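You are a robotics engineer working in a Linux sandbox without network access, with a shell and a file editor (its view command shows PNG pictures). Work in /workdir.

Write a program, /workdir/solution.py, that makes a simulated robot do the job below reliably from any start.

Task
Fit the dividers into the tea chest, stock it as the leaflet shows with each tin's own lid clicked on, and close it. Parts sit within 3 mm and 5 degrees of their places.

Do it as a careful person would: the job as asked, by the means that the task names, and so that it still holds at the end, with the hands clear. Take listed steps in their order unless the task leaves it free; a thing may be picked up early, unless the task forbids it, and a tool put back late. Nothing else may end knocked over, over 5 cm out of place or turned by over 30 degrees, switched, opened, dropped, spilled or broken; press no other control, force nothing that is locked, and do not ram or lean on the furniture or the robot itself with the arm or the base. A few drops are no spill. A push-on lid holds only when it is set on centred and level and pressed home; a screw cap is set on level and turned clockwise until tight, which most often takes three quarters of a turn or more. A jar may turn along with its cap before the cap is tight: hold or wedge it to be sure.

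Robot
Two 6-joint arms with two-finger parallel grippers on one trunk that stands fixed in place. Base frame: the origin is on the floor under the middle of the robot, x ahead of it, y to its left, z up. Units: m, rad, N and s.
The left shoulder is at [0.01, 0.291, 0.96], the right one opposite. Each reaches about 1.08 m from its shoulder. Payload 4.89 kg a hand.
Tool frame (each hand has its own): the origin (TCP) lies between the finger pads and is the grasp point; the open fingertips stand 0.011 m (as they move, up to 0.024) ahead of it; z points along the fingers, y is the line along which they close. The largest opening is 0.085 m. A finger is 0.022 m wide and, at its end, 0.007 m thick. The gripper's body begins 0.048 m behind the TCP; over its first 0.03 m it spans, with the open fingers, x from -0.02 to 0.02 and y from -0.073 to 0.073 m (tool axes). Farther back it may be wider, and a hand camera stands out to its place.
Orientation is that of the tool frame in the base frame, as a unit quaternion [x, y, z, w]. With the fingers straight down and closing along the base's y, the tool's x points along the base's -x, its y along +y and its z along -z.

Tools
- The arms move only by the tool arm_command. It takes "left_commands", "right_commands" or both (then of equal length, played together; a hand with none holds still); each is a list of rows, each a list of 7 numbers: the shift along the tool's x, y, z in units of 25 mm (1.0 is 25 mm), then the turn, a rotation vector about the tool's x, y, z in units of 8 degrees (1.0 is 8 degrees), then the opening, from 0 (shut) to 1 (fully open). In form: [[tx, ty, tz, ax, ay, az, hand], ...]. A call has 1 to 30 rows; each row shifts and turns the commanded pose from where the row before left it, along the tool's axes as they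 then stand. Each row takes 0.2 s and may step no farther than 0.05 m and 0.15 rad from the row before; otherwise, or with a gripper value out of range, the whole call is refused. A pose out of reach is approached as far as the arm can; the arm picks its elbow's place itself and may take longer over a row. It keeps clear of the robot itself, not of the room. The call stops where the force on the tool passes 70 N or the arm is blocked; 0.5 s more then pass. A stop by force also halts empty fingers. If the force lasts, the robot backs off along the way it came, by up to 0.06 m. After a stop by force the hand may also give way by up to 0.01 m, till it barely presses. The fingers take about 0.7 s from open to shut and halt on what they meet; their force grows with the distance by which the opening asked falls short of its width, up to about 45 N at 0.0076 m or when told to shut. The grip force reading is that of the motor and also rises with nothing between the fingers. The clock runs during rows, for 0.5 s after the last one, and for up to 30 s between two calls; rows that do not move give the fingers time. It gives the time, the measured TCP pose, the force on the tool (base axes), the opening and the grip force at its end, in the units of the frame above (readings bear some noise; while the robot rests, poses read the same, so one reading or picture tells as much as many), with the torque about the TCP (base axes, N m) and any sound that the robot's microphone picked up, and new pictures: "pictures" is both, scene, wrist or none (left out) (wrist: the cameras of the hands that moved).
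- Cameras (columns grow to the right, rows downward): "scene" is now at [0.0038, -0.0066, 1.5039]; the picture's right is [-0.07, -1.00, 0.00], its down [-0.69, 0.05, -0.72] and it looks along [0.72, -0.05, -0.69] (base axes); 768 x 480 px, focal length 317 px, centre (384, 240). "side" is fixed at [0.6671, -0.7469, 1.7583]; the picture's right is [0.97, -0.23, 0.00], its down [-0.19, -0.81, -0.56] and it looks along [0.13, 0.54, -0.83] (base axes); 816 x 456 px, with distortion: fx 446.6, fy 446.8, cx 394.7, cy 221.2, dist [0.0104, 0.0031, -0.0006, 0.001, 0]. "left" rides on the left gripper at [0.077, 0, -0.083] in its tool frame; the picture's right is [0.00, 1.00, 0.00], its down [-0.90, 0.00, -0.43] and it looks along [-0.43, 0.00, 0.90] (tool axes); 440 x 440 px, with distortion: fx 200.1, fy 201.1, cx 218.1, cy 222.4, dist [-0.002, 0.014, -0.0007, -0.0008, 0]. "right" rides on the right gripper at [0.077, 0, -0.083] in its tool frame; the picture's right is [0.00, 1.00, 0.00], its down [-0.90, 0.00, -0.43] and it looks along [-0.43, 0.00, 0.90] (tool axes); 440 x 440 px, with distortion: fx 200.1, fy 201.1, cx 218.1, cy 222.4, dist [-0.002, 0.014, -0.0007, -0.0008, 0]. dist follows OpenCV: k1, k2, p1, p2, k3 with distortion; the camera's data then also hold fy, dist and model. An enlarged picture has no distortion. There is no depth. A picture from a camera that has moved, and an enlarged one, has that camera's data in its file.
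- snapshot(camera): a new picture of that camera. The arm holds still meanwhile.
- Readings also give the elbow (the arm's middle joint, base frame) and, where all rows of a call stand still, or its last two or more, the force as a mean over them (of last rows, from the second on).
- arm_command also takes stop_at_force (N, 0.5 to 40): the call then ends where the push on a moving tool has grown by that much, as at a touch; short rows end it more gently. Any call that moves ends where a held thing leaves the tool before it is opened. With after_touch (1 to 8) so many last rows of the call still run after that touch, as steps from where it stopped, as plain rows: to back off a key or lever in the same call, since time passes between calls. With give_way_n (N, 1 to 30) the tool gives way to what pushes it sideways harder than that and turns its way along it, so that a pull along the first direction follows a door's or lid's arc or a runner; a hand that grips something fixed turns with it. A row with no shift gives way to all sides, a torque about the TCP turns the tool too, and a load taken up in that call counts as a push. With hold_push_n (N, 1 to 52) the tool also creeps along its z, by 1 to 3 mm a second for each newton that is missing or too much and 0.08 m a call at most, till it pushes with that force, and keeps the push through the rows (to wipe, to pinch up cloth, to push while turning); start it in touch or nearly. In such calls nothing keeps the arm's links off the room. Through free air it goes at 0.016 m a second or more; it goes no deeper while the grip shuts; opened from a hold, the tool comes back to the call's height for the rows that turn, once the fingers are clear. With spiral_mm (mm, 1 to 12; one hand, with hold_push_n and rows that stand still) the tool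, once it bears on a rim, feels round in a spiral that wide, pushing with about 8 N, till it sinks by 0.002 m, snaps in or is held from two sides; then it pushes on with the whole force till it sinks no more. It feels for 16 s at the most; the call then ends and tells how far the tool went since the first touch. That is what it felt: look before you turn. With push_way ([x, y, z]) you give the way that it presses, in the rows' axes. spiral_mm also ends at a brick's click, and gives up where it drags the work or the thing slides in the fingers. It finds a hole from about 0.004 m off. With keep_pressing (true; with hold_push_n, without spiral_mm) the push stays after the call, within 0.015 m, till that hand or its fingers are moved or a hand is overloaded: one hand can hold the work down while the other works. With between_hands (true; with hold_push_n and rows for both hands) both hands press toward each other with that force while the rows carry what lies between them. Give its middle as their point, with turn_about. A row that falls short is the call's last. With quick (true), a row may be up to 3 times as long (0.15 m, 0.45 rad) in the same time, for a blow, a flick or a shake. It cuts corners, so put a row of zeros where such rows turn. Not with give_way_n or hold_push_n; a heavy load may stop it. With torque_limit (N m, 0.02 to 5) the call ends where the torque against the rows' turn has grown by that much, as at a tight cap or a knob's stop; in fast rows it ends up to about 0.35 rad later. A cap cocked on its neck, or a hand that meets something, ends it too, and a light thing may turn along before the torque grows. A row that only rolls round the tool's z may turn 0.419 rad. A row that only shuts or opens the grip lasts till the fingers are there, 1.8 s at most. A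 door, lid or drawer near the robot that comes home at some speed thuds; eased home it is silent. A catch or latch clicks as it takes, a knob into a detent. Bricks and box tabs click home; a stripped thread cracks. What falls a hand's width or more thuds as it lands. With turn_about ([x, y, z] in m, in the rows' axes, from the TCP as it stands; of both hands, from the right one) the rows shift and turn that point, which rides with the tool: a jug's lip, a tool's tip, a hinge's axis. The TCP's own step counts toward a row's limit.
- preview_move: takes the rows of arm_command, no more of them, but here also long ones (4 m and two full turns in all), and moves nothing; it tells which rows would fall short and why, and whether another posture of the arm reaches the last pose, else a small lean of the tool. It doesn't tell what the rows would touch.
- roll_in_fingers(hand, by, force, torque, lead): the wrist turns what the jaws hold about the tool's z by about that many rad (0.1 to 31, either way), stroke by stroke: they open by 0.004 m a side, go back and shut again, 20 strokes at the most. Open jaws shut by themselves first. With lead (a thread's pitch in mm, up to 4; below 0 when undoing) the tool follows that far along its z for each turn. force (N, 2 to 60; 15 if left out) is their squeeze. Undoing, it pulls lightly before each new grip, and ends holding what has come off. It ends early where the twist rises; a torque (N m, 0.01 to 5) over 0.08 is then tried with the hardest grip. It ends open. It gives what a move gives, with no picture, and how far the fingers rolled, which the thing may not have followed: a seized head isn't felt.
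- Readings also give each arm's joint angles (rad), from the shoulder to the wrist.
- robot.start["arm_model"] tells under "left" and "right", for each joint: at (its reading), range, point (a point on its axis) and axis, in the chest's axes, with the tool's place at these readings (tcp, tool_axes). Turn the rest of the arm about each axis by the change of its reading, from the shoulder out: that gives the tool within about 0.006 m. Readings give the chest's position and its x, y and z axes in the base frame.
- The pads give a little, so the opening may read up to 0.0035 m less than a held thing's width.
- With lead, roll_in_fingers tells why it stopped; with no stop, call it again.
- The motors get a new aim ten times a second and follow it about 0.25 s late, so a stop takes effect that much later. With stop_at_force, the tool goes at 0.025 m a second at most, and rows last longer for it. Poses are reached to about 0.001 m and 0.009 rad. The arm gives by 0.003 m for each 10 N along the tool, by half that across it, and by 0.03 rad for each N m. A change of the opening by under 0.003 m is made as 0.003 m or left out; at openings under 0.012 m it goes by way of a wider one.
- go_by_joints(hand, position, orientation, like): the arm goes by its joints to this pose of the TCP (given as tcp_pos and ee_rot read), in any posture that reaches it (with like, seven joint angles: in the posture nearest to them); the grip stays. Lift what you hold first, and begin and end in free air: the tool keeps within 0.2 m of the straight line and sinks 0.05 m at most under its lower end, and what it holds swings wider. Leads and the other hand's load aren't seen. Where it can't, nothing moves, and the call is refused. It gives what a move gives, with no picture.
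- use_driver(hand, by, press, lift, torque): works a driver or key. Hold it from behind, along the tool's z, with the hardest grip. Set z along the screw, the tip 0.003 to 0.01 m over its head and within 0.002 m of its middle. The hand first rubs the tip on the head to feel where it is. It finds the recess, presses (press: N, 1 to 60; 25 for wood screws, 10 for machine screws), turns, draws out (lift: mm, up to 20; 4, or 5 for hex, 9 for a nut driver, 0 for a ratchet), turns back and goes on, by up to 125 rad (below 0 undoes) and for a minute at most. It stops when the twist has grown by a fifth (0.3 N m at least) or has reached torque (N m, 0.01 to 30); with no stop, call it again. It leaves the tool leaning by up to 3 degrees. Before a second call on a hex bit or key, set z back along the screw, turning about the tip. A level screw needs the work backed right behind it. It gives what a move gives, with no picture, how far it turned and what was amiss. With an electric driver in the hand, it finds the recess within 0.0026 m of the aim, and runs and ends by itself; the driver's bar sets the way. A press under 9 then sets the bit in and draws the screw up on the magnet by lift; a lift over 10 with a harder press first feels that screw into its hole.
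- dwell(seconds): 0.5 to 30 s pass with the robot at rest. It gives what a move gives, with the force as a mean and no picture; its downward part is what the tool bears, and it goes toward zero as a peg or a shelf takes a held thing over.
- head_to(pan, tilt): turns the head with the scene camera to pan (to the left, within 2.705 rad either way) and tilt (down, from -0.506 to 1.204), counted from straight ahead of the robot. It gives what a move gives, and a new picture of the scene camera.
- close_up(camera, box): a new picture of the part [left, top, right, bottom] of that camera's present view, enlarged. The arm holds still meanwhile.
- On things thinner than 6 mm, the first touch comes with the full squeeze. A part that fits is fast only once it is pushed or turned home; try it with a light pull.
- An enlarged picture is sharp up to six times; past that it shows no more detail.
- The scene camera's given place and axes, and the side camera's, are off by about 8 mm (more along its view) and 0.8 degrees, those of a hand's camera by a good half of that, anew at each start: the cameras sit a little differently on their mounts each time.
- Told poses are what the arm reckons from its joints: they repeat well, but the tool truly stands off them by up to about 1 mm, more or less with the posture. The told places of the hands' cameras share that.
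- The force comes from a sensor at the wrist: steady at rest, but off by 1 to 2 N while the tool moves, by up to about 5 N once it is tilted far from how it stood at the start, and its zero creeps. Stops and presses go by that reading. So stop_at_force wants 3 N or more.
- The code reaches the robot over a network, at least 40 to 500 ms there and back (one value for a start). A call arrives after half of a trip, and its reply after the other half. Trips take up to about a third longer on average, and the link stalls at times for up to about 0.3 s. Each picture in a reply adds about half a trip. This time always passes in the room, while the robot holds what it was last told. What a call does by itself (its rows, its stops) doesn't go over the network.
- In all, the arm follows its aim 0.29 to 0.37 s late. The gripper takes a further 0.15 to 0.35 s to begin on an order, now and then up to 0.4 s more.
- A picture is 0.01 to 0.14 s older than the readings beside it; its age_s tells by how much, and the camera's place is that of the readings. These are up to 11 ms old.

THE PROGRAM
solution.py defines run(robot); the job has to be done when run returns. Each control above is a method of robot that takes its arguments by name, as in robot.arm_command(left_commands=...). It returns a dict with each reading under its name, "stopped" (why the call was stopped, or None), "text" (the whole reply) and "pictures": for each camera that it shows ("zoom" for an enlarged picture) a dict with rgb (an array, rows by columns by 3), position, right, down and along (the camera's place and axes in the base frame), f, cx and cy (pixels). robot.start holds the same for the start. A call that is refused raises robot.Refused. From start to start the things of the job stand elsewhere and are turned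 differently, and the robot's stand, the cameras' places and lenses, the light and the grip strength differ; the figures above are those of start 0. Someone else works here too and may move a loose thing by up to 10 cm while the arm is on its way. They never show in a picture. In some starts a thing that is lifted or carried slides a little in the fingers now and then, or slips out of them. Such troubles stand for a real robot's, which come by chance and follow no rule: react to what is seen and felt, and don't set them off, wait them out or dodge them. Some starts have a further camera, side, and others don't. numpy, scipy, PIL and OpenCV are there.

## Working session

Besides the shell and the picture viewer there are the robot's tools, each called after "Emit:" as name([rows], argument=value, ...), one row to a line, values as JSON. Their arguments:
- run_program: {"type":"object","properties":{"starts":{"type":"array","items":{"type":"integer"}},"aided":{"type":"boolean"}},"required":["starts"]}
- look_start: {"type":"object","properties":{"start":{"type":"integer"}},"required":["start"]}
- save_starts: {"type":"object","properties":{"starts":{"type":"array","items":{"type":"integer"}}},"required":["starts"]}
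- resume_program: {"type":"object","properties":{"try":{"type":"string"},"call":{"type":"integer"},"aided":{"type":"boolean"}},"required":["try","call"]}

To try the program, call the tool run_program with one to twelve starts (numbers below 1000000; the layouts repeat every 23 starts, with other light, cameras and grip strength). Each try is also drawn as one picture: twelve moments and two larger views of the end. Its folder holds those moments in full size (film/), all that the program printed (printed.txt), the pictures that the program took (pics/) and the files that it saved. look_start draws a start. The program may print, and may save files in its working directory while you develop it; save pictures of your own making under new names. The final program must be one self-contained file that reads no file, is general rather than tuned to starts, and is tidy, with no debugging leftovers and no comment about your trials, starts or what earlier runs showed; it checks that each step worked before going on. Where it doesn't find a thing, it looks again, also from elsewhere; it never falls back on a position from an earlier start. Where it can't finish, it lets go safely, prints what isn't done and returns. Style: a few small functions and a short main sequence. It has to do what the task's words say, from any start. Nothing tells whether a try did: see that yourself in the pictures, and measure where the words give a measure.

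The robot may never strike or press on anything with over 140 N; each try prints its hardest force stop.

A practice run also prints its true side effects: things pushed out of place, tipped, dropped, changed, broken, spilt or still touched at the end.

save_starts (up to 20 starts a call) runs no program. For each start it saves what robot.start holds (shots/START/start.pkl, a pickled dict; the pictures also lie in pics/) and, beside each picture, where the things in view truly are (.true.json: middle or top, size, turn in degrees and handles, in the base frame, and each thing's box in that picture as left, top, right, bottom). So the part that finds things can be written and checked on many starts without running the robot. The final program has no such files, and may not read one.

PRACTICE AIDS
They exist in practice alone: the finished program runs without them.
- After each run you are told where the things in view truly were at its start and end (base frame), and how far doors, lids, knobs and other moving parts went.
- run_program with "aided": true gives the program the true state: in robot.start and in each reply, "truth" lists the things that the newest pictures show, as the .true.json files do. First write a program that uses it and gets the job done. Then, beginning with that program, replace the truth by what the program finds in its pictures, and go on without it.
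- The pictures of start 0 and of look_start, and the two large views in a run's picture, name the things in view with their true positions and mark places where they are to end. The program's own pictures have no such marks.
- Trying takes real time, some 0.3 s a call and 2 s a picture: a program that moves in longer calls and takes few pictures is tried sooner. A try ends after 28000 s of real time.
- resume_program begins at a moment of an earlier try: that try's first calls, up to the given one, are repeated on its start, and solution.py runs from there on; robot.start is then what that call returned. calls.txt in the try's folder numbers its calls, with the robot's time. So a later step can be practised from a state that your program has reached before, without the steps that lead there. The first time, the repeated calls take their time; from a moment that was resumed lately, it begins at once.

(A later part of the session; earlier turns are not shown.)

View /tmp/a.png

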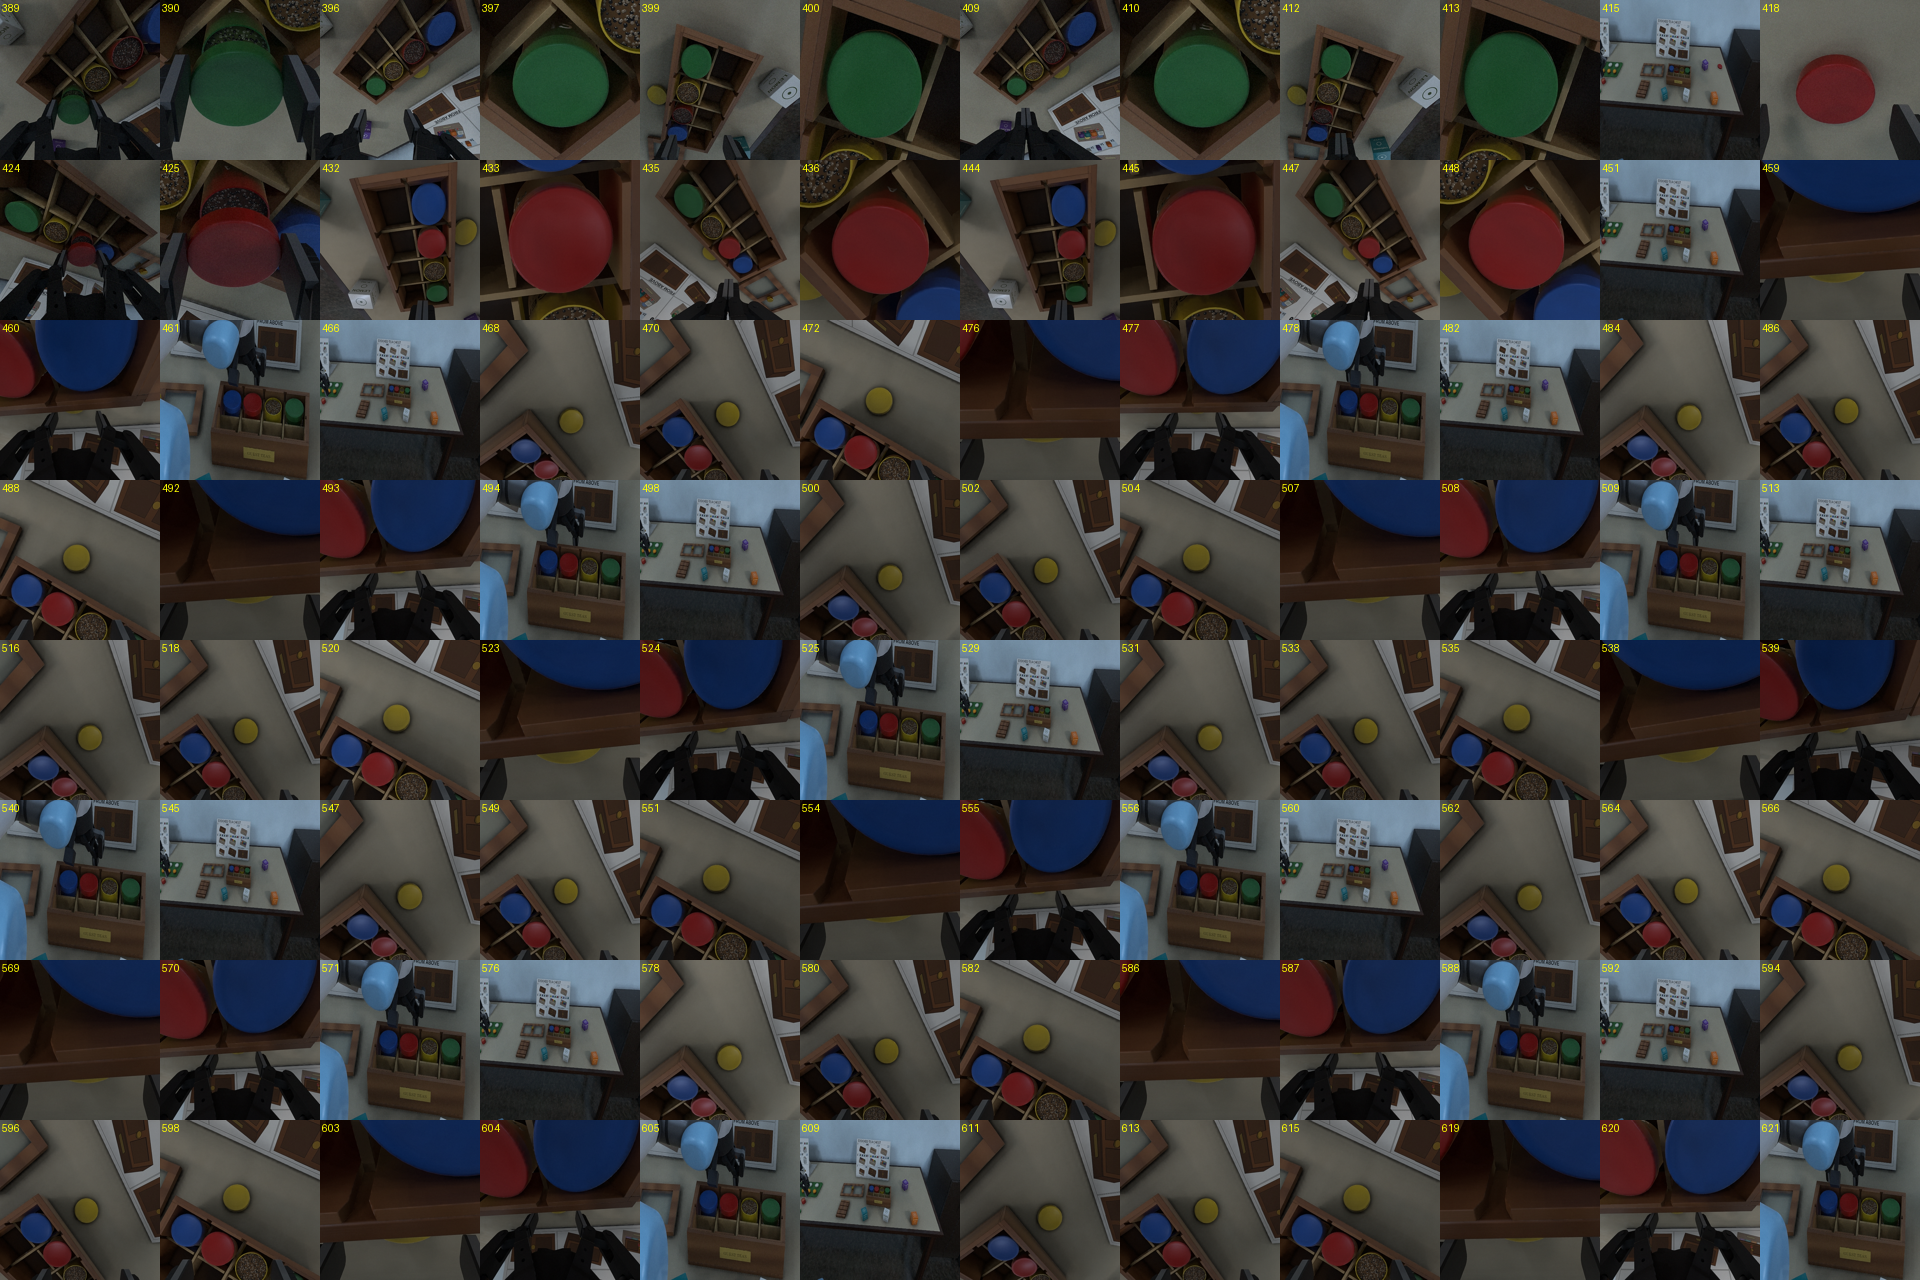

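```bash
cd /workdir; cat build.sh; wc -l src/*.py; md5sum solution.py final_candidate_1.py; cat src/p5_bench.py
```

```text
#!/bin/bash
# build.sh [final | STATEFILE [recover(0/1) [limit]]]
cd /workdir
cat src/p*.py > solution.py
if [ "$1" != final ]; then
  cat dev/hook.py >> solution.py
  echo "RESUME, RECOVER, LIMIT = '${1:+/workdir/$1}', ${2:-0}, ${3:-99}" >> solution.py
  echo "DRILL = '$DRILL'" >> solution.py
fi
python3 -m py_compile solution.py && wc -l solution.py
  101 src/p1_geometry.py
  227 src/p2_things.py
  378 src/p3_vision.py
  269 src/p4_arm.py
  300 src/p5_bench.py
  183 src/p6_plan.py
  369 src/p7_job.py
 1827 total
4dc28030b3fe5bc1feea178bf7b24d42  solution.py
4dc28030b3fe5bc1feea178bf7b24d42  final_candidate_1.py
# ---------------------------------------------------------------- the bench

WORK_AREA = grid((560, 1150), (-640, 700), (0, 80))
LID_MARKS = [(-21, 3), (-5, -1), (11, -5), (27, -9)]                    # on the leaflet, step 5
CARTON_MARKS = [(107, -8), (123.5, -12), (140, -16), (156, -20)]        # step 6


class Bench:
    """The arms, the cameras and what is known of the things on the table."""

    def __init__(self, robot):
        self.robot, self.head, self.arms = robot, Eye(robot, 'scene'), [Arm(robot, 'left'), Arm(robot, 'right')]
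        self.chest, self.leaflet = Thing('tea chest', CHEST, 'wood'), Thing('leaflet', LEAFLET, 'paper')
        self.cover, self.rack = Thing('tea chest lid', COVER, 'wood'), Thing('rack', Shape([RACK_BASE]), 'wood')
        self.dividers = [Thing('long divider', LONG, 'tan', host=self.rack)]
        self.dividers += [Thing(f'short divider {n}', SHORT, 'tan', host=self.rack) for n in (1, 2, 3)]
        self.cartons = {c: Thing(f'{c} tea bag carton', CARTON, c) for c in CARTON_COLOURS}
        self.tins = {c: Thing(f'{c} tea tin', TIN, c) for c in TIN_COLOURS}
        self.lids = {c: Thing(f'{c} tin lid', LID, c) for c in TIN_COLOURS}
        self.things = [self.chest, self.leaflet, self.cover, self.rack, *self.dividers,
                       *self.cartons.values(), *self.tins.values(), *self.lids.values()]
        self.table, self.room, self.giver = None, Thing('room', None), Thing('giving hand', None)

    @property
    def snaps(self):
        return sum(arm.snaps for arm in self.arms)

    def known(self, *but):
        return [t for t in self.things + [self.room, self.giver] if t.pose is not None and t not in but]

    def put(self, thing, T):
        """Notes the thing's new pose; what sits in it goes along."""
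        for rider in self.known():
            if rider.host is thing:
                rider.pose = T @ inv(thing.pose) @ rider.pose
        thing.pose = T

    def on_table(self, points, margin=0):
        return ((points[..., :2] > self.table[0] + margin) & (points[..., :2] < self.table[1] - margin)).all(-1)

    def in_chest(self, place):
        return self.chest.pose is not None and BOX.holds(carried(inv(self.chest.pose), place[None]) * (1, 1, 0), 0)[0]

    def look(self, eye, points):
        """A view of the points; a camera's first view also tells how it sees the table's colour."""
        view = eye.look(points, [arm.hand for arm in self.arms if eye.arm in (None, arm)])
        if eye.table is None:
            bare = grid(np.arange(640, 1000, 8), np.arange(-400, 500, 8), [0])
            bare = bare[view.inside(view.project(bare)) & ~view.hidden(bare, self.known(), 12)]
            eye.table = commonest(pick(view.rgb, view.project(bare)))
        return view

    def look_at(self, eye, thing, margin=12):
        return self.look(eye, around(thing, margin))

    def park(self, but=None):
        """Brings the empty hands home."""
        for arm in self.arms:
            if arm is not but and not arm.load and gap(arm.pose, arm.home)[0] > 20:
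                arm.travel(arm.home, self.known())

    def nearer(self, place):
        return min(self.arms, key=lambda arm: length((place - arm.base)[:2]))

    def find_table(self):
        """Turns the head to the table and finds its edges."""
        self.head.picture = self.robot.head_to(pan=0.04, tilt=0.62)['pictures']['scene']
        view = self.look(self.head, WORK_AREA)
        bare = cv2.erode(np.uint8(view.share('table') > 0.6), np.ones((5, 5)))
        _, labels, stats, centres = cv2.connectedComponentsWithStats(bare)
        areas = stats[:, cv2.CC_STAT_AREA] * (np.arange(len(stats)) > 0) * (view.onto(centres, 0)[:, 0] > 650)
        top = view.onto(np.argwhere(areas[labels] > 0.06 * areas.max())[:, ::-1], 0)
        (near, right, _), far = top.min(0), top[:, 0].max()
        self.room.shape, self.room.pose = room_shape(near, right, far), np.eye(4)
        self.table = np.array([(near - 25, right - 25), (far - 90, WORK_AREA[:, 1].max())])

    def find(self, thing, views, near=None):
        """The best sighting of the thing on the table, at its known pose or elsewhere; None where there is none."""
        others, ways = [t for t in self.known(thing) if t.host is not thing], freedom(thing.shape)
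        blocked, false = Ground([t for t in others if t.host is None], 4), []

        def allowed(points):
            close = True if near is None else length((points - near)[..., :2]) < 160
            fresh = np.all([length((points - place)[..., :2]) > 40 for place in false], 0)
            return self.on_table(points) & close & fresh & (blocked.at(points) == 0)

        found = [] if thing.pose is None else [sighting(thing, thing.pose, views, self.known(thing), ways)]
        for attempt in range(3):
            if any(s.sure if attempt == 2 else s.clear for s in found):
                break
            if (T := search(thing, views, others, allowed, thing.shape.rests[0])) is not None:
                found += [sighting(thing, T, views, others, ways, reach) for reach in (4, 4 + thing.shape.radius / 6)]
                false += [T[:3, 3]] * attempt
        found = [s for s in found if s.fill > 0.1 and s.edges > 0.3 and self.on_table(s.pose[:3, 3])]
        return max(found, key=lambda s: s.worth, default=None)

    def find_freely(self, thing, views):
        """The best sighting of the thing, however it lies, also in a cell of the chest; None where there is no sure one."""
        others = self.known(thing)
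        starts = [search_freely(thing, views, others, self.on_table, rest) for rest in thing.shape.rests]
        alike = (TIN, CARTON) if thing.shape is TIN else (thing.shape,)
        starts += [self.chest.pose @ t.seat for t in self.things if t.shape in alike and t.seat is not None]
        found = [sighting(thing, T, views, others, freedom(thing.shape, *ANY_WAY), reach)
                 for T in starts if T is not None for reach in (3, 7)]
        found = [s for s in found if s.sure and not self.is_other_divider(thing, s.pose)]
        best = max(found, key=lambda s: s.worth, default=None)
        if best is None or self.in_chest(best.pose[:3, 3]):
            return best
        flat = sighting(thing, thing.shape.lying(best.pose), views, others, freedom(thing.shape))
        return flat if flat.sure and flat.worth > best.worth - 0.15 else best

    def is_other_divider(self, thing, T):
        """Whether the thing, at this pose, would lie within a divider whose place is known."""
        return any(other.shape.parts[0].holds(carried(inv(other.pose) @ T, thing.shape.skin), 5).mean() > 0.6
                   for other in self.known(thing) if other in self.dividers)

    def find_rack(self, views):
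        """Finds the rack by the dividers that stand in it."""
        members = [(d, slot) for d, slot in zip(self.dividers, RACK_SLOTS) if d.host is self.rack]
        shape = rack_shape([(d.shape.parts[0], slot) for d, slot in members])
        whole = Thing('rack', shape, 'tan' if members else 'wood', self.rack.pose)
        for thing in [self.rack] + [d for d, _ in members]:
            thing.pose = None
        seen = self.find(whole, views)
        self.rack.pose = seen.pose if seen else whole.pose
        for divider, slot in members if self.rack.pose is not None else []:
            divider.pose = self.rack.pose @ pose(slot)

    def survey(self, but=None):
        """Looks over the table with the head's camera and notes what has moved."""
        self.park()
        views = [self.look(self.head, WORK_AREA)]
        for thing in self.things:
            if thing is self.rack:
                self.find_rack(views)
            elif thing.host is None and thing is not but and (seen := self.find(thing, views)):
                if thing.pose is None or length(seen.pose[:3, 3] - thing.at) > 7:
                    self.put(thing, nearest_twin(thing, seen.pose))

    def check(self, eye, thing, slack=0):
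        """Looks at a thing that should be about where it was, and notes a move of more than slack; gives the view."""
        if thing.host is self.rack:
            view = self.look(eye, np.concatenate([t.corners for t in self.known() if t.host is self.rack]) + 15 * Z)
            self.find_rack([view])
        else:
            view = self.look_at(eye, thing, 20)
        seen = sighting(thing, thing.pose, [view], self.known(thing), freedom(thing.shape), 6)
        if thing.host is None and not seen.clear:
            found = self.find(thing, [self.look_at(e, thing, 130) for e in (eye, self.head)], near=thing.at)
            if found and (not seen.sure or shift(thing.shape, seen.pose, nearest_twin(thing, found.pose)) > 8):
                seen = found
        if not seen.sure:
            raise Trouble(f'the {thing.name} is not where it was')
        if shift(thing.shape, thing.pose, T := nearest_twin(thing, seen.pose)) > slack:
            self.put(thing, T)
        return view

    def tour(self, place, leans, distance):
        """Brings the nearer hand's camera over the place, leaning sideways by each of these shares; yields it there."""
        arm = self.nearer(place)
        self.park(but=arm)
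        outward = unit((place - arm.base) * (1, 1, 0))
        for lean in leans:
            sight = unit(lean * np.cross(Z, outward) + 0.15 * outward - Z)
            arm.travel(arm.viewpoint(place, distance, self.known(), lambda T: 12 * length(
                unit(place - (T @ arm.eye.mount)[:, :3, 3]) - sight) + gap(arm.pose, T)[1] / 100), self.known())
            yield arm.eye

    def views_around(self, place, leans, reach):
        """Views of the table around a place; none where the hand cannot get there."""
        points = place + grid((-reach, reach), (-reach, reach), [0])
        try:
            return [self.look(eye, points) for eye in self.tour(place, leans, 150 + reach)]
        except NoRoom:
            return []

    def inspect(self, things):
        """Looks from two sides at things in the chest and notes how they lie; gives those that are clearly seen."""
        wide, close, found = [], [], []
        for eye in self.tour((self.chest.at + np.mean([t.at for t in things], 0)) / 2, (-0.35, 0.35), 230):
            wide.append(self.check(eye, self.chest))
            close.append(self.look(eye, np.concatenate([around(t, 10) for t in things])))
        chest, _ = refine(self.chest, self.chest.pose, wide, self.known(self.chest), freedom(CHEST, *ANY_WAY), 2)
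        for thing in things:
            seen = sighting(thing, thing.pose, close, self.known(thing), freedom(thing.shape, *ANY_WAY), 5)
            if seen.sure:
                thing.pose = self.chest.pose @ inv(chest) @ seen.pose
                found.append(thing)
        return found

    def hints(self, thing):
        """Places where the thing's colour shows: in the head's view, then in the hands' all over the table."""
        self.park()
        for place in [None, *grid((720, 950), (-380, -120, 140, 400), [0])]:
            views = [self.look(self.head, WORK_AREA)] if place is None else self.views_around(place, [0], 200)
            T = search(thing, views, self.known(thing), self.on_table, thing.shape.rests[0])
            if T is not None and colour_fit(thing, views, self.known(thing))(T)[0] > 0:
                yield T[:3, 3]

    def seek(self, thing, place=None):
        """Finds a thing from close by, at the place or wherever else it lies."""
        thing.pose, thing.host, reach = None, None, 80 + thing.shape.radius
        for place in chain([] if place is None else [place], self.hints(thing)):
            for _ in range(2):
                views = self.views_around(np.r_[place[:2], 30], (-0.45, 0, 0.45), reach)
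                if not (seen := views and self.find_freely(thing, views)):
                    break
                moved, place = length((seen.pose[:3, 3] - place)[:2]), seen.pose[:3, 3]
                if moved < 70:
                    break
            if seen:
                thing.host = self.chest if self.in_chest(place) else None
                thing.pose = seen.pose
                if thing.shape.marks:
                    votes = mark_votes(thing, views, self.known(thing))
                    thing.pose = thing.pose @ thing.shape.flips[0] if votes[1] > votes[0] else thing.pose
                return
        raise Trouble(f'the {thing.name} is nowhere to be seen')

    def sight_chest(self, view):
        """The chest's pose as this view alone has it, with all its six freedoms."""
        others = self.known(self.chest)
        T = search(self.chest, [view], others, lambda p: length((p - self.chest.at)[..., :2]) < 130, CHEST.rests[0])
        starts = [self.chest.pose] + ([] if T is None else 2 * [nearest_twin(self.chest, T)])
        T, _ = max((refine(self.chest, T, [view], [], freedom(CHEST, (1, 1, 1), (0.1, 0.1, 0.4)), 20) for T in starts),
                   key=lambda fit: fit[1])
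        T, _ = refine(self.chest, T, [view], [], freedom(CHEST, *ANY_WAY), 3)
        return refine(self.chest, T, [view], [], 3 * freedom(CHEST, *ANY_WAY), 0)

    def view_chest(self, arm, distance, liking):
        arm.travel(arm.viewpoint(self.chest.at, distance, self.known(), liking), self.known())
        return self.look_at(arm.eye, self.chest, 25)

    def calibrate(self):
        """Finds how the cameras really sit by looking at the chest from several sides; gives those views."""
        for _ in range(3):
            views = [self.look_at(self.head, self.chest, 40)]
            for arm in self.arms:
                views += [self.view_chest(arm, distance, lambda T: 4 * abs(arm.posture(T)[1] - roll))
                          for roll, distance in zip(np.linspace(-2.2, 2.2, 6), (300, 190) * 3)]
                self.park()
            fits = [(view, *self.sight_chest(view)) for view in views]
            fits = [(view, T) for view, T, edges in fits if edges > 0.5]
            enough = all(sum(view.eye is eye for view, _ in fits) >= n for eye, n in
                         [(self.head, 1)] + [(arm.eye, 4) for arm in self.arms])
            if enough and (T := solve_mounts(self.chest.pose, fits)) is not None:
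                self.chest.pose = T
                return views
            self.survey()
        raise Trouble('the views of the chest do not agree')

    def find_front(self, views):
        """Turns the chest's frame so that its label is on the -y side."""
        for side in (1, -1, 1, -1, None):
            front, back = mark_votes(self.chest, views, self.known(self.chest))
            if abs(front - back) > 0.3:
                self.chest.pose = self.chest.pose @ spin(Z, 180 * (back > front))
                return
            if side:
                arm = self.arms[0]
                views.append(self.view_chest(arm, 270, lambda T: 8 * abs(
                    unit((T @ arm.eye.mount)[:, :3, 3] - self.chest.at) @ self.chest.pose[:3, 1] - 0.7 * side)))
        raise Trouble("the chest's label does not show")

    def read_leaflet(self):
        """The colours of the tins and of the cartons, from left to right as the leaflet has them."""
        spots = grid(np.arange(-4, 5, 2), np.arange(-2, 5, 2))
        sheet = np.array([[(x + dx, y + dy, 0) for dx, dy in spots] for x, y in LID_MARKS + CARTON_MARKS])
        leaflet = self.leaflet
        self.park()
        for eye in chain([self.head], self.tour((leaflet.pose @ SLANT)[:3, 3], (0, 0.3, -0.3), 380)):
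            view = self.look_at(eye, leaflet)
            leaflet.pose = sighting(leaflet, leaflet.pose, [view], self.known(leaflet), freedom(LEAFLET), 10).pose
            pixels = view.project(carried(leaflet.pose @ SLANT, sheet))
            rows = [read_row(view, pixels[:4], TIN_COLOURS), read_row(view, pixels[4:], CARTON_COLOURS)]
            if all(rows):
                return rows
        raise Trouble('the leaflet cannot be read')


def read_row(view, marks, colours):
    """The colours in the order in which the marks show them; None where that is not clear."""
    shares = np.array([pick(view.share(c), marks).mean(1) for c in colours]).T
    places, order = linear_sum_assignment(-shares)
    return [colours[i] for i in order] if np.sort(shares[places, order])[1] > 0.25 else None


def around(thing, margin):
    return (thing.corners[:, None] + grid((-margin, margin), (-margin, margin), [0])).reshape(-1, 3)


def nearest_twin(thing, T):
    """Of the poses that look like T, the one nearest to the thing's known pose."""
    if thing.pose is None:
        return T
    twins = T @ thing.shape.twins
    T = twins[length(turn_between(thing.pose, twins)).argmin()]
    return T @ pose(turn=turn_between(T, thing.pose) * Z) if thing.shape.parts[0].round else T
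```

```bash
cd /workdir; cat src/p6_plan.py
```

```text
# ---------------------------------------------------------------- planning

@lru_cache
def grasps(shape, jaws):
    """The tool poses, in the thing's frame, that hold it by these faces; and a cost that is low for a sure hold."""
    tip = fingertip(jaws.width) * Z
    tips = grid(jaws.places, [0], spread(jaws.zs[0] - 3, jaws.zs[1] + 3, np.clip(np.ptp(jaws.zs) / 14, 0.7, 2.5)))
    tools = (pose(tips)[:, None] @ spin(Y, jaws.leans) @ pose(-tip)).reshape(-1, 4, 4)
    face = grid(spread(*jaws.xs, 3), [0], spread(*jaws.zs, 1))
    on_pad = carried(inv(tools), face) - tip
    touching = (abs(on_pad[..., 0]) < 9.5) & (on_pad[..., 2] < 0)
    low, high = (np.where(touching[..., None], on_pad, none) for none in (99, -99))
    low, high = low.min(1), high.max(1)
    hold = np.minimum(length((high - low)[:, ::2]), -low[:, 2])
    good = (hold > min(6, 0.42 * np.ptp(jaws.zs))) & (low[:, 2] > -27)
    lever = abs(touching[good] @ face[:, 0]) / touching[good].sum(1)
    tools = (jaws.turns.reshape(-1, 1, 4, 4) @ tools[good]).reshape(-1, 4, 4)
    costs = 25 / np.minimum(hold[good], 20) + abs(low + high)[good, 0] / 28 + np.minimum(lever / 3, 3)
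    hand = hand_points(jaws.width + 4)
    hand = hand[length(hand) < 80]
    clear = [not any(part.holds(carried(T, hand), 1.5).any() for part in shape.parts) for T in tools]
    return tools[clear], np.resize(costs, len(tools))[clear]


def release_width(jaws):
    return max(jaws.width + 2.5, 14)


def reach_cost(arm, T, bottom):
    """The cost of bringing the tool to these poses, and of lifting from there what reaches down to bottom."""
    tilt = slope(-T[..., :3, 2])
    cost, able = np.full(tilt.shape, np.inf), tilt < 62
    cost[able] = (tilt[able] / 25) ** 2 + sum(arm.posture(raised(T[able], lift))[0] for lift in (0, max(105 - bottom, 30)))
    return cost


def lacks(arm, T, cost, ground, widths, limit=0):
    """How far the poses that are within reach have to rise to be clear at all the openings; exact up to the limit."""
    lack, able = np.full(cost.shape, np.inf), np.isfinite(cost)
    points = np.concatenate([hand_edges(width) for width in widths])
    tips = points[points[:, 2] > points[:, 2].max() - 0.1]
    lack[able] = ground.lack(carried(T[able], tips)) + 1.2
    able &= lack <= limit
    if able.any():
        batches = np.array_split(T[able], 1 + able.sum() // 500)
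        lack[able] = np.concatenate([arm.lack(ground, some, points) + 1.2 for some in batches])
    return lack


@dataclass
class Plan:
    """How an arm takes a thing; grasp is the tool's pose in the thing's frame, final that it goes straight to its seat."""
    cost: float
    arm: Arm = None
    jaws: Jaws = None
    grasp: np.ndarray = None
    tool: np.ndarray = None
    opening: float = 0
    final: bool = False


class Planner:
    """Plans the handling of one thing among the others as they lie."""

    def __init__(self, bench, thing, without=()):
        self.bench, self.thing, self.shape, self.upright = bench, thing, thing.shape, slope(thing.pose[:3, 2]) < 45
        self.tight, self.wide = (Ground(bench.known(thing, bench.giver, *without), margin) for margin in (0.7, 4))
        self.room = cv2.distanceTransform(np.uint8(self.wide.heights == 0), cv2.DIST_L2, 3) * self.wide.cell
        self.seats = bench.chest.pose @ thing.seat @ self.shape.twins
        self.finisher = bench.nearer(self.seats[0, :3, 3])

    def takings(self, arm, jaws, way=0 * Z):
        """For each grasp: the cost, the tool's pose and the opening of the best way to take the thing by it."""
        tools, own = grasps(self.shape, jaws)
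        T = pose(way) @ self.thing.pose @ self.shape.twins @ tools[:, None]
        cost = own[:, None] + reach_cost(arm, T, self.thing.corners[:, 2].min()) + gap(arm.pose, T)[1] / 300
        if self.thing.host is self.bench.giver:
            cost[lacks(arm, T, cost, Ground([self.bench.giver], 4), [jaws.width + 16]) > 0] = np.inf
        openings = np.zeros(cost.shape)
        for play, ground, extra in ((16, self.wide, 0), (10, self.tight, 1.5), (4, self.tight, 2)):
            open_still = np.where(openings == 0, cost, np.inf)
            cost[openings == 0] += extra
            openings[lacks(arm, T, open_still, ground, (jaws.width, jaws.width + play)) <= 0] = jaws.width + play
        cost[openings == 0] = np.inf
        best = np.arange(len(T)), cost.argmin(1)
        return cost[best], T[best], openings[best]

    def placings(self, arm, jaws, tools, goals):
        """For each grasp: the cost of the best way to bring the thing to a goal, that goal, and the drop to it."""
        T, final = goals @ tools[:, None], goals is self.seats
        cost = reach_cost(arm, T, carried(goals[0], self.shape.corners)[:, 2].min()) + gap(arm.pose, T)[1] / 600
        if arm.load and length((self.thing.pose - goals[0])[:2, 3]) < 30:
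            cost += 4 * (gap(arm.pose, T)[1] > 12)
        ground, limit = self.tight if final else self.wide, self.shape.drop
        drop = np.maximum(lacks(arm, T, cost, ground, [release_width(jaws) - 1.5], limit), 0)
        cost += np.where(drop <= limit, 8 * (drop / limit) ** 2 + drop / (20 if final else 2), np.inf)
        best = np.arange(len(T)), cost.argmin(1)
        return cost[best], goals[best[1]], drop[best]

    def room_at(self, spots, rests):
        """For the thing at these spots, lying in these ways: the free room around it, and the points of its spine."""
        half = self.shape.parts[0].half
        spine = np.outer(spread(-1, 1, 0.25), (half[0] - half[1]) * X)
        points = spots[..., None, None, :] + carried(rests, spine)
        girth = length(self.shape.corners[:, None] - spine).min(1).max()
        return self.room[self.wide.cells(points)].min(-1) - girth, points

    def free_spots(self, arms, rests):
        """Finds room that all these arms reach for the thing lying in these ways; gives the cost and the best poses."""
        spots = grid(np.arange(600, 1000, 12), np.arange(-450, 500, 12), [0])
        room, points = self.room_at(spots, rests)
        cost = length(spots - self.thing.at) / 300
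        cost += sum(np.maximum(length((spots - arm.base)[:, :2]) - 780, 0) ** 2 / 1500 for arm in arms)
        cost = cost[:, None] + np.maximum((40 if self.upright else 130) - room, 0) / 12 + 100 * (room < 8)
        cost += 200 * ~self.bench.on_table(points, 115).all(-1)
        return cost.min(), (pose(spots[cost.argmin(0)]) @ rests)[cost.min(0) < cost.min() + 2.5]

    def drag(self):
        """The shift along the table that runs into nothing and leaves the thing easiest to take, if there is one."""
        here, rest = self.thing.at * (1, 1, 0), (pose(-self.thing.at) @ self.thing.pose)[None]
        ways = np.concatenate([ring(distance, 0) for distance in (45, 90, 135)])
        room, points = self.room_at(here + ways * spread(0, 1, 0.07)[:, None, None], rest)
        free = ((room.min(0) > np.minimum(room[0], 0) - 2) & self.bench.on_table(points[-1], 55).all(-1))[:, 0]
        reach = length(here + ways - self.bench.nearer(here).base)
        costs = (length(ways) + 2 * reach) / 100 - np.minimum(room[-1, :, 0], 60) / 12
        costs = costs[free] + [min(self.effort(way), 50) for way in ways[free]]
        return ways[free][costs.argmin()] if free.any() else None

    def ways_on(self, arm, jaws):
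        """Where the arm may bring the thing, best first, as costs and poses.

        That is its seat; the table, upright, on its side or as it is; or, for a divider held flat, the other hand.
        """
        if jaws is not self.shape.jaws[0]:
            spot = self.free_spots(self.bench.arms, pose()[None])[1][0]
            offers = spin(Z, [0, -25, 25]).repeat(2, 0) @ spin(X, -42 * arm.mirror[1]) @ spin(Z, [0, 180] * 3)
            yield 10, raised(spot, 170) @ offers
            rests = [(self.shape.rests[1], 40)]
        else:
            yield 0 if self.upright else np.inf, self.seats
            rests = list(zip(self.shape.rests, (4, 20)))
        twins = self.shape.twins[::max(1, len(self.shape.twins) // 4)]
        for rest, extra in rests + [(self.shape.standing(pose(-self.thing.at) @ self.thing.pose), 60)]:
            cost, spots = self.free_spots({arm, self.finisher}, spin(Z, range(0, 360, 15)) @ rest)
            yield cost + extra, (spots[:, None] @ twins).reshape(-1, 4, 4)

    def effort(self, way=0 * Z):
        """The least cost of taking the thing, once it is shifted that way."""
        return min(self.takings(arm, jaws, way)[0].min() for arm in self.bench.arms for jaws in self.shape.jaws)

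    def best(self):
        """The cheapest plan: straight to the seat, or else to a stop from where it is easier to get there."""
        best, jaws = Plan(np.inf), self.shape.jaws[0]
        tools, own = grasps(self.shape, jaws)
        last = (own + (slope(-tools[:, :3, 2]) / 25) ** 2 + self.placings(self.finisher, jaws, tools, self.seats)[0]).min()
        free = [arm for arm in self.bench.arms if not arm.load]
        for arm in sorted(free, key=lambda arm: length(arm.base - self.thing.at)):
            for jaws in self.shape.jaws:
                holds, (costs, tools, openings) = grasps(self.shape, jaws)[0], self.takings(arm, jaws)
                for extra, goals in self.ways_on(arm, jaws):
                    totals = costs + extra + (0 if goals is self.seats else last)
                    for some in np.array_split(np.argsort(totals), 1 + len(totals) // 100):
                        if totals[some[0]] >= best.cost:
                            break
                        totals[some] += self.placings(arm, jaws, holds[some], goals)[0]
                        i = some[totals[some].argmin()]
                        if totals[i] < best.cost:
                            best = Plan(totals[i], arm, jaws, holds[i], tools[i], openings[i], goals is self.seats)
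        if best.arm is None:
            raise NoRoom(f'no way to take the {self.thing.name}')
        return best

    def onward(self, arm, direct):
        """For the held thing: the tool's pose in which to let it go, its drop, and whether that is the direct way on."""
        grasp = inv(arm.grip)
        for way, (_, goals) in enumerate(self.ways_on(arm, arm.jaws)):
            if way or direct:
                cost, goal, drop = self.placings(arm, arm.jaws, grasp[None], goals)
                if np.isfinite(cost[0]):
                    return raised(goal[0] @ grasp, drop[0]), drop[0], not way
        raise Trouble(f'no way to set the {self.thing.name} down')
```

```bash
cd /workdir; cat src/p7_job.py
```

```text
# ---------------------------------------------------------------- handling

def is_near(A, B, distance=12, angle=10):
    return np.less(gap(A, B), (distance, angle)).all()


def take(bench, thing):
    """Goes over the thing, looks at it from there and grips it; gives the plan for it."""
    looked = None
    for _ in range(6):
        plan = Planner(bench, thing).best()
        arm = plan.arm
        bench.park(but=arm)
        if abs(arm.width - plan.opening) > 1:
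            arm.set_width(plan.opening)
        above = arm.above(plan.tool, bench.known())
        if looked is arm and is_near(arm.pose, above):
            break
        arm.travel(above, bench.known())
        bench.check(arm.eye, thing)
        looked = arm
    else:
        raise Trouble(f'the {thing.name} does not stay put')
    arm.go(above)
    close_on(thing, plan)
    return plan


def close_on(thing, plan):
    """Lowers the open fingers around the thing and grips it; beside a flat divider they go down till they touch."""
    arm, jaws = plan.arm, plan.jaws
    beyond = 0 if jaws is thing.shape.jaws[0] else 8
    if arm.feel(raised(plan.tool, -beyond), 7) > beyond + 2.5:
        raise Trouble(f'the fingers met something on their way to the {thing.name}')
    if beyond:
        arm.go(raised(arm.pose, fingertip(jaws.width) - fingertip(plan.opening) - 0.5))
    if thing.shape is CARTON and plan.opening > 60:
        arm.set_width(57)
        if arm.opening > 58.3:
            raise Trouble(f'the {thing.name} lies on its side')
    arm.set_width(jaws.width - jaws.squeeze)
    if not -min(3.8, jaws.squeeze - 1) < arm.opening - jaws.width < 2:
        raise Trouble(f'the fingers did not close on the {thing.name}')
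    arm.load, arm.jaws, arm.grip, thing.host = thing, jaws, inv(plan.grasp), None
    arm.grip[[0, 2], 3] = (inv(arm.pose) @ thing.pose)[[0, 2], 3]


def check_grip(bench, arm):
    """Notes how the held thing sits in the fingers; gives how far it has slid."""
    thing = arm.load
    views, others = [bench.look_at(arm.eye, thing)], bench.known(thing)
    T, _ = refine(thing, thing.pose, views, others, freedom(thing.shape, (1, 0.15, 1), (0, 1, 0), arm.pose), 7, 6)
    seen = sighting(thing, T, views, others, freedom(thing.shape, (1, 1, 1), (0, 1, 0), arm.pose), 3, 6)
    if not seen.sure:
        raise Trouble(f'the {thing.name} does not show in the fingers')
    slid = shift(thing.shape, thing.pose, seen.pose)
    thing.pose, arm.grip = seen.pose, inv(arm.pose) @ seen.pose
    return slid


def hand_over(bench, giver):
    """Holds a flat divider out to the other hand, which takes it by its top edge; gives that hand's plan."""
    thing = giver.load
    tool, _, direct = Planner(bench, thing).onward(giver, True)
    if not direct:
        raise Trouble('the hands cannot meet')
    giver.travel(tool, bench.known())
    check_grip(bench, giver)
    thing.host = bench.giver
    bench.giver.shape, bench.giver.pose = hand_shape(round(giver.opening), 4), giver.pose
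    try:
        plan = take(bench, thing)
    finally:
        thing.host = bench.giver.pose = None
    giver.release(giver.opening + 10)
    giver.go(giver.aim @ pose(-45 * Z))
    bench.park()
    return plan


def hover(bench, arm, final):
    """Carries the held thing over its goal and looks at both from there; gives what Planner.onward does.

    The cover hides most of the chest, so that only a larger move of the chest can be told from behind it.
    """
    thing, looked = arm.load, False
    for _ in range(6):
        tool, drop, final = Planner(bench, thing).onward(arm, final)
        above = arm.above(tool, bench.known())
        if looked and is_near(arm.pose, above):
            arm.go(above)
            return tool, drop, final
        arm.travel(above, bench.known())
        if final:
            bench.check(arm.eye, bench.chest, slack=6 if thing is bench.cover else 0)
        if check_grip(bench, arm) > 4 and thing in bench.dividers:
            final = False
        looked = True
    raise Trouble('the chest does not stay put')


def way_into_grooves(arm, tool, end):
    """Tool poses that dip one end of the held divider into its groove, lean it on the groove's back and level it."""
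    half = arm.load.shape.parts[0].half[0]
    along, height, dip = np.array([(-2, 75, 8), (-2, 59, 8), (1.5, 59, 8), (1.5, 58, 0), (0.7, 55, 0)]).T
    pivot = np.array([end * half, 0, -15])
    moves = pose(pivot + np.outer(end * along, X) + np.outer(height, Z), np.outer(end * dip / half, Y)) @ pose(-pivot)
    return tool @ arm.grip @ moves @ inv(arm.grip)


def lower(bench, arm, tool, drop, final):
    """Feels the held thing's way down; tells whether it got far enough to be let go.

    A divider that misses a groove turns in the fingers with little force, so the force is read once it should be in.
    """
    thing = arm.load
    if final and thing in bench.dividers:
        *via, inside = min((way_into_grooves(arm, tool, end) for end in (1, -1)), key=lambda way: arm.posture(way)[0].max())
        lift = arm.lift
        return arm.feel(inside, 8, via) < 2.5 and arm.lift - lift < 2.3 and arm.feel(raised(inside, -57.5), 12) < 22
    beyond = 0 if drop > 0.5 else 2.5 if final else 6
    return arm.feel(raised(tool, -beyond), 6) - beyond + drop < max(thing.shape.drop, 9)


def set_down(bench, arm, final):
    """Puts the held thing into its seat, or else on the table, and lets go; tells whether it went into its seat."""
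    thing = arm.load
    for final in (final, final and thing not in bench.dividers, False):
        tool, drop, final = hover(bench, arm, final)
        if lower(bench, arm, tool, drop, final):
            break
        arm.go(arm.above(arm.pose, bench.known()))
    else:
        raise Trouble(f'the {thing.name} met something on its way down')
    thing.pose = raised(tool, -drop) @ arm.grip
    arm.release(release_width(arm.jaws))
    arm.go(arm.above(arm.pose, bench.known()))
    return final


def pressing_pose(bench, arm, thing, point, way, width):
    """The tool pose that sets the fingertips on the point, with room for the hand all along the way."""
    T, cost = arm.aims(point)
    tips = carried(T, shell((-11, 11), (-7 - width / 2, 7 + width / 2), (fingertip(width),) * 2, 2)) - point
    weights = np.exp(tips[..., 2:].min(1, keepdims=True) - tips[..., 2:])
    lowest = (tips * weights).sum(1) / weights.sum(1)
    lowest[:, 2] = tips[..., 2].min(1)
    T = pose(-lowest) @ T
    cost += reach_cost(arm, T, point[2]) + gap(arm.pose, T)[1] / 200 + 10 * width * abs(T[:, 2, 1])
    ground = Ground(bench.known(thing), 1.5)
    for step in spread(0, length(way), 20):
        cost[lacks(arm, pose(step * unit(way) + 3 * Z) @ T, cost, ground, [width]) > 0] = np.inf
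    if not np.isfinite(cost.min()):
        raise Trouble(f'no way to press on the {thing.name}')
    return T[cost.argmin()]


def press(bench, thing, point, force, way=0 * Z, turn=0 * Z):
    """Presses down on a point of the thing with the fingertips, and moves it that way; to turn it, they are spread."""
    arm, width = bench.nearer(point), 28 if turn.any() else 0
    tool = pressing_pose(bench, arm, thing, point, way, width)
    bench.park(but=arm)
    arm.set_width(width)
    arm.travel(arm.above(tool, bench.known(), 20), bench.known())
    if arm.feel(raised(tool, -3), 4) > 8:
        raise Trouble(f'the fingers met something on their way to the {thing.name}')
    if force > 20:
        arm.bear_down(force / 2)
    arm.bear_down(force, pose(point + way, turn) @ pose(-point) if way.any() else None)
    arm.go(raised(arm.aim, 20))


def remedy(bench, thing):
    """The point, force, way and turn with which to press a thing into its exact place; None where it is there."""
    seat, top = nearest_twin(thing, bench.chest.pose @ thing.seat), thing.shape.top
    actual, wanted = carried(thing.pose, top), carried(seat, top)
    middle, miss, proud = actual.mean(0), (wanted - actual).mean(0) * (1, 1, 0), (actual - wanted)[:, 2]
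    high = carried(thing.pose, top - np.clip(top, -18, 18) * (1, 1, 0))[proud.argmax()]
    turn = turn_between(thing.pose, seat) * Z
    if thing in bench.dividers:
        return (high, 20) if proud.max() > 2.2 else None
    if proud.max() > 2.2:
        return high, 5, 4 * unit((high - middle) * (1, 1, 0)) if thing.shape is LID else miss
    if thing.shape is CARTON and length(turn) > 3.3 * DEG:
        return middle, 5, miss, turn
    if length(miss) > 2.1 and thing.shape is not TIN:
        return middle - 8 * unit(miss), 5, miss
    return None


def settle(bench, thing):
    """Looks at a thing in the chest and sets it right with the fingertips; tells whether it then is in its place."""
    for _ in range(5):
        if not bench.inspect([thing]) or not is_placed(bench, thing):
            raise Trouble(f'the {thing.name} is not in its place')
        thing.host = bench.chest
        if not (push := remedy(bench, thing)):
            return True
        press(bench, thing, *push)
    return False


def is_placed(bench, thing):
    """Whether the thing is in or over its seat."""
    seat = nearest_twin(thing, bench.chest.pose @ thing.seat)
    rise = (thing.at - seat[:3, 3])[2]
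    return is_near(thing.pose, raised(seat, rise), 10, 20) and -5 < rise < (25 if thing in bench.dividers else 10)


def free_hands(bench):
    """Draws the hands back; what they hold is put on the table."""
    for arm in sorted(bench.arms, key=lambda arm: bool(arm.load)):
        if arm.load:
            try:
                set_down(bench, arm, False)
            except Trouble:
                if arm.load:
                    arm.feel(raised(arm.pose, -arm.load.corners[:, 2].min()), 5)
        if not is_near(arm.pose, arm.home):
            arm.release(max(arm.opening + 4, 14))
            arm.go(arm.above(arm.pose, bench.known(), 30))
    bench.park()


def find_again(bench, thing):
    """Draws the hands back and looks for the thing, first where it was last."""
    place = None
    for last in (False, False, True):
        try:
            free_hands(bench)
            place = place if thing.pose is None else thing.at
            thing.pose = thing.host = None
            bench.survey(but=thing)
            return bench.seek(thing, place)
        except Trouble:
            if last:
                raise


def make_room(bench, thing):
    """Moves away a loose thing that bars the hand's way to this one, or else drags this one to where there is more room."""
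    loose = [t for t in bench.known(thing) if t.shape.jaws and t.host is None]
    loose.sort(key=lambda t: length(t.at - thing.at))
    for count, other in enumerate(loose[:4], 1):
        if Planner(bench, thing, without=loose[:count]).effort() < np.inf:
            try:
                return set_down(bench, take(bench, other).arm, False)
            except Trouble:
                return find_again(bench, other)
    if thing.host or (way := Planner(bench, thing).drag()) is None:
        raise Trouble(f'the {thing.name} is out of reach')
    press(bench, thing, np.r_[thing.at[:2], thing.corners[:, 2].max()], 5, way)
    thing.pose = pose(way) @ thing.pose


def bring(bench, thing):
    """Moves the thing to its seat or to a stop on its way; tells which."""
    try:
        plan = take(bench, thing)
    except NoRoom:
        make_room(bench, thing)
        return False
    upward = thing.pose[2, :3]
    if plan.jaws is not thing.shape.jaws[0]:
        plan = hand_over(bench, plan.arm)
    placed = set_down(bench, plan.arm, plan.final)
    if not placed and upward @ thing.pose[2, :3] < 0.7:
        bench.seek(thing, thing.at)
    return placed


def fit(bench, thing):
    """Brings a thing to its seat, as often as it takes."""
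    lost, placed = thing.pose is None, thing.host is bench.chest
    if not placed:
        bench.survey()
    for _ in range(12):
        if lost:
            find_again(bench, thing)
            lost, placed = False, is_placed(bench, thing)
        try:
            if placed or bring(bench, thing):
                if settle(bench, thing):
                    return
                bench.seek(thing, thing.at)
            placed = False
        except Trouble:
            lost = True
    thing.host = None
    raise Trouble(f'the {thing.name} could not be fitted')


# ---------------------------------------------------------------- the job

def prepare(bench):
    """Finds the table and the things on it, and how the cameras really sit."""
    bench.park()
    bench.find_table()
    bench.survey()
    if bench.chest.pose is None:
        bench.seek(bench.chest)
    bench.find_front(bench.calibrate())
    bench.find_table()
    bench.survey()
    for thing in bench.things:
        if thing.pose is None and thing is not bench.rack:
            bench.seek(thing)


def lay_out(bench):
    """Gives each thing its seat as the leaflet shows it; gives the tins, lids and cartons in the order of their fitting."""
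    tin_colours, carton_colours = bench.read_leaflet()
    bench.dividers[0].seat, bench.cover.seat = pose(-7 * Z), pose(50 * Z)
    for divider, x in zip(bench.dividers[1:], (-58, 0, 58)):
        divider.seat = pose((x, 0, -7), 90 * DEG * Z)
    for x, tin, carton in zip(CELLS, tin_colours, carton_colours):
        bench.tins[tin].seat, bench.lids[tin].seat = pose((0.993 * x, 28.4, -1)), pose((x, 29, 25.5))
        bench.cartons[carton].seat = pose((x, -29, 1))
    return ([kind[tin_colours[i]] for i in (0, 3, 1, 2)] for kind in (bench.tins, bench.lids)), \
        [bench.cartons[carton_colours[i]] for i in (1, 2, 0, 3)]


def close_tin(bench, tin, lid):
    """Sets the lid on its tin and presses it till it is heard to click."""
    seat, snaps = lid.seat.copy(), bench.snaps
    lid.seat[:2, 3] = (tin.seat + inv(bench.chest.pose) @ tin.pose)[:2, 3] / 2
    for force in (32, 45, 45):
        fit(bench, lid)
        if bench.snaps > snaps:
            break
        try:
            press(bench, lid, carried(lid.pose, LID.top).mean(0), force)
        except Trouble:
            free_hands(bench)
    lid.seat = seat
    if bench.snaps == snaps:
        print(f'The {lid.name} was pressed home, but not heard to click.')


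def review(bench, things):
    """Looks over the things in the chest once more, and sets right what has shifted."""
    seen = bench.inspect(things)
    for thing in things:
        if thing not in seen or remedy(bench, thing):
            fit(bench, thing)


def stock(bench):
    """The job, in the order of the leaflet."""
    prepare(bench)
    (tins, lids), cartons = lay_out(bench)
    for thing in bench.dividers + tins:
        fit(bench, thing)
    for tin, lid in zip(tins, lids):
        close_tin(bench, tin, lid)
    for carton in cartons:
        fit(bench, carton)
    review(bench, lids + cartons)
    fit(bench, bench.cover)


def run(robot):
    bench = Bench(robot)
    for step in (stock, free_hands):
        try:
            step(bench)
        except (Trouble, robot.Refused) as trouble:
            left = [t.name for t in bench.things if t.shape.jaws and t.host is not bench.chest]
            print(f'Stopped: {trouble}. Not in place: {", ".join(left) or "nothing"}.')
```

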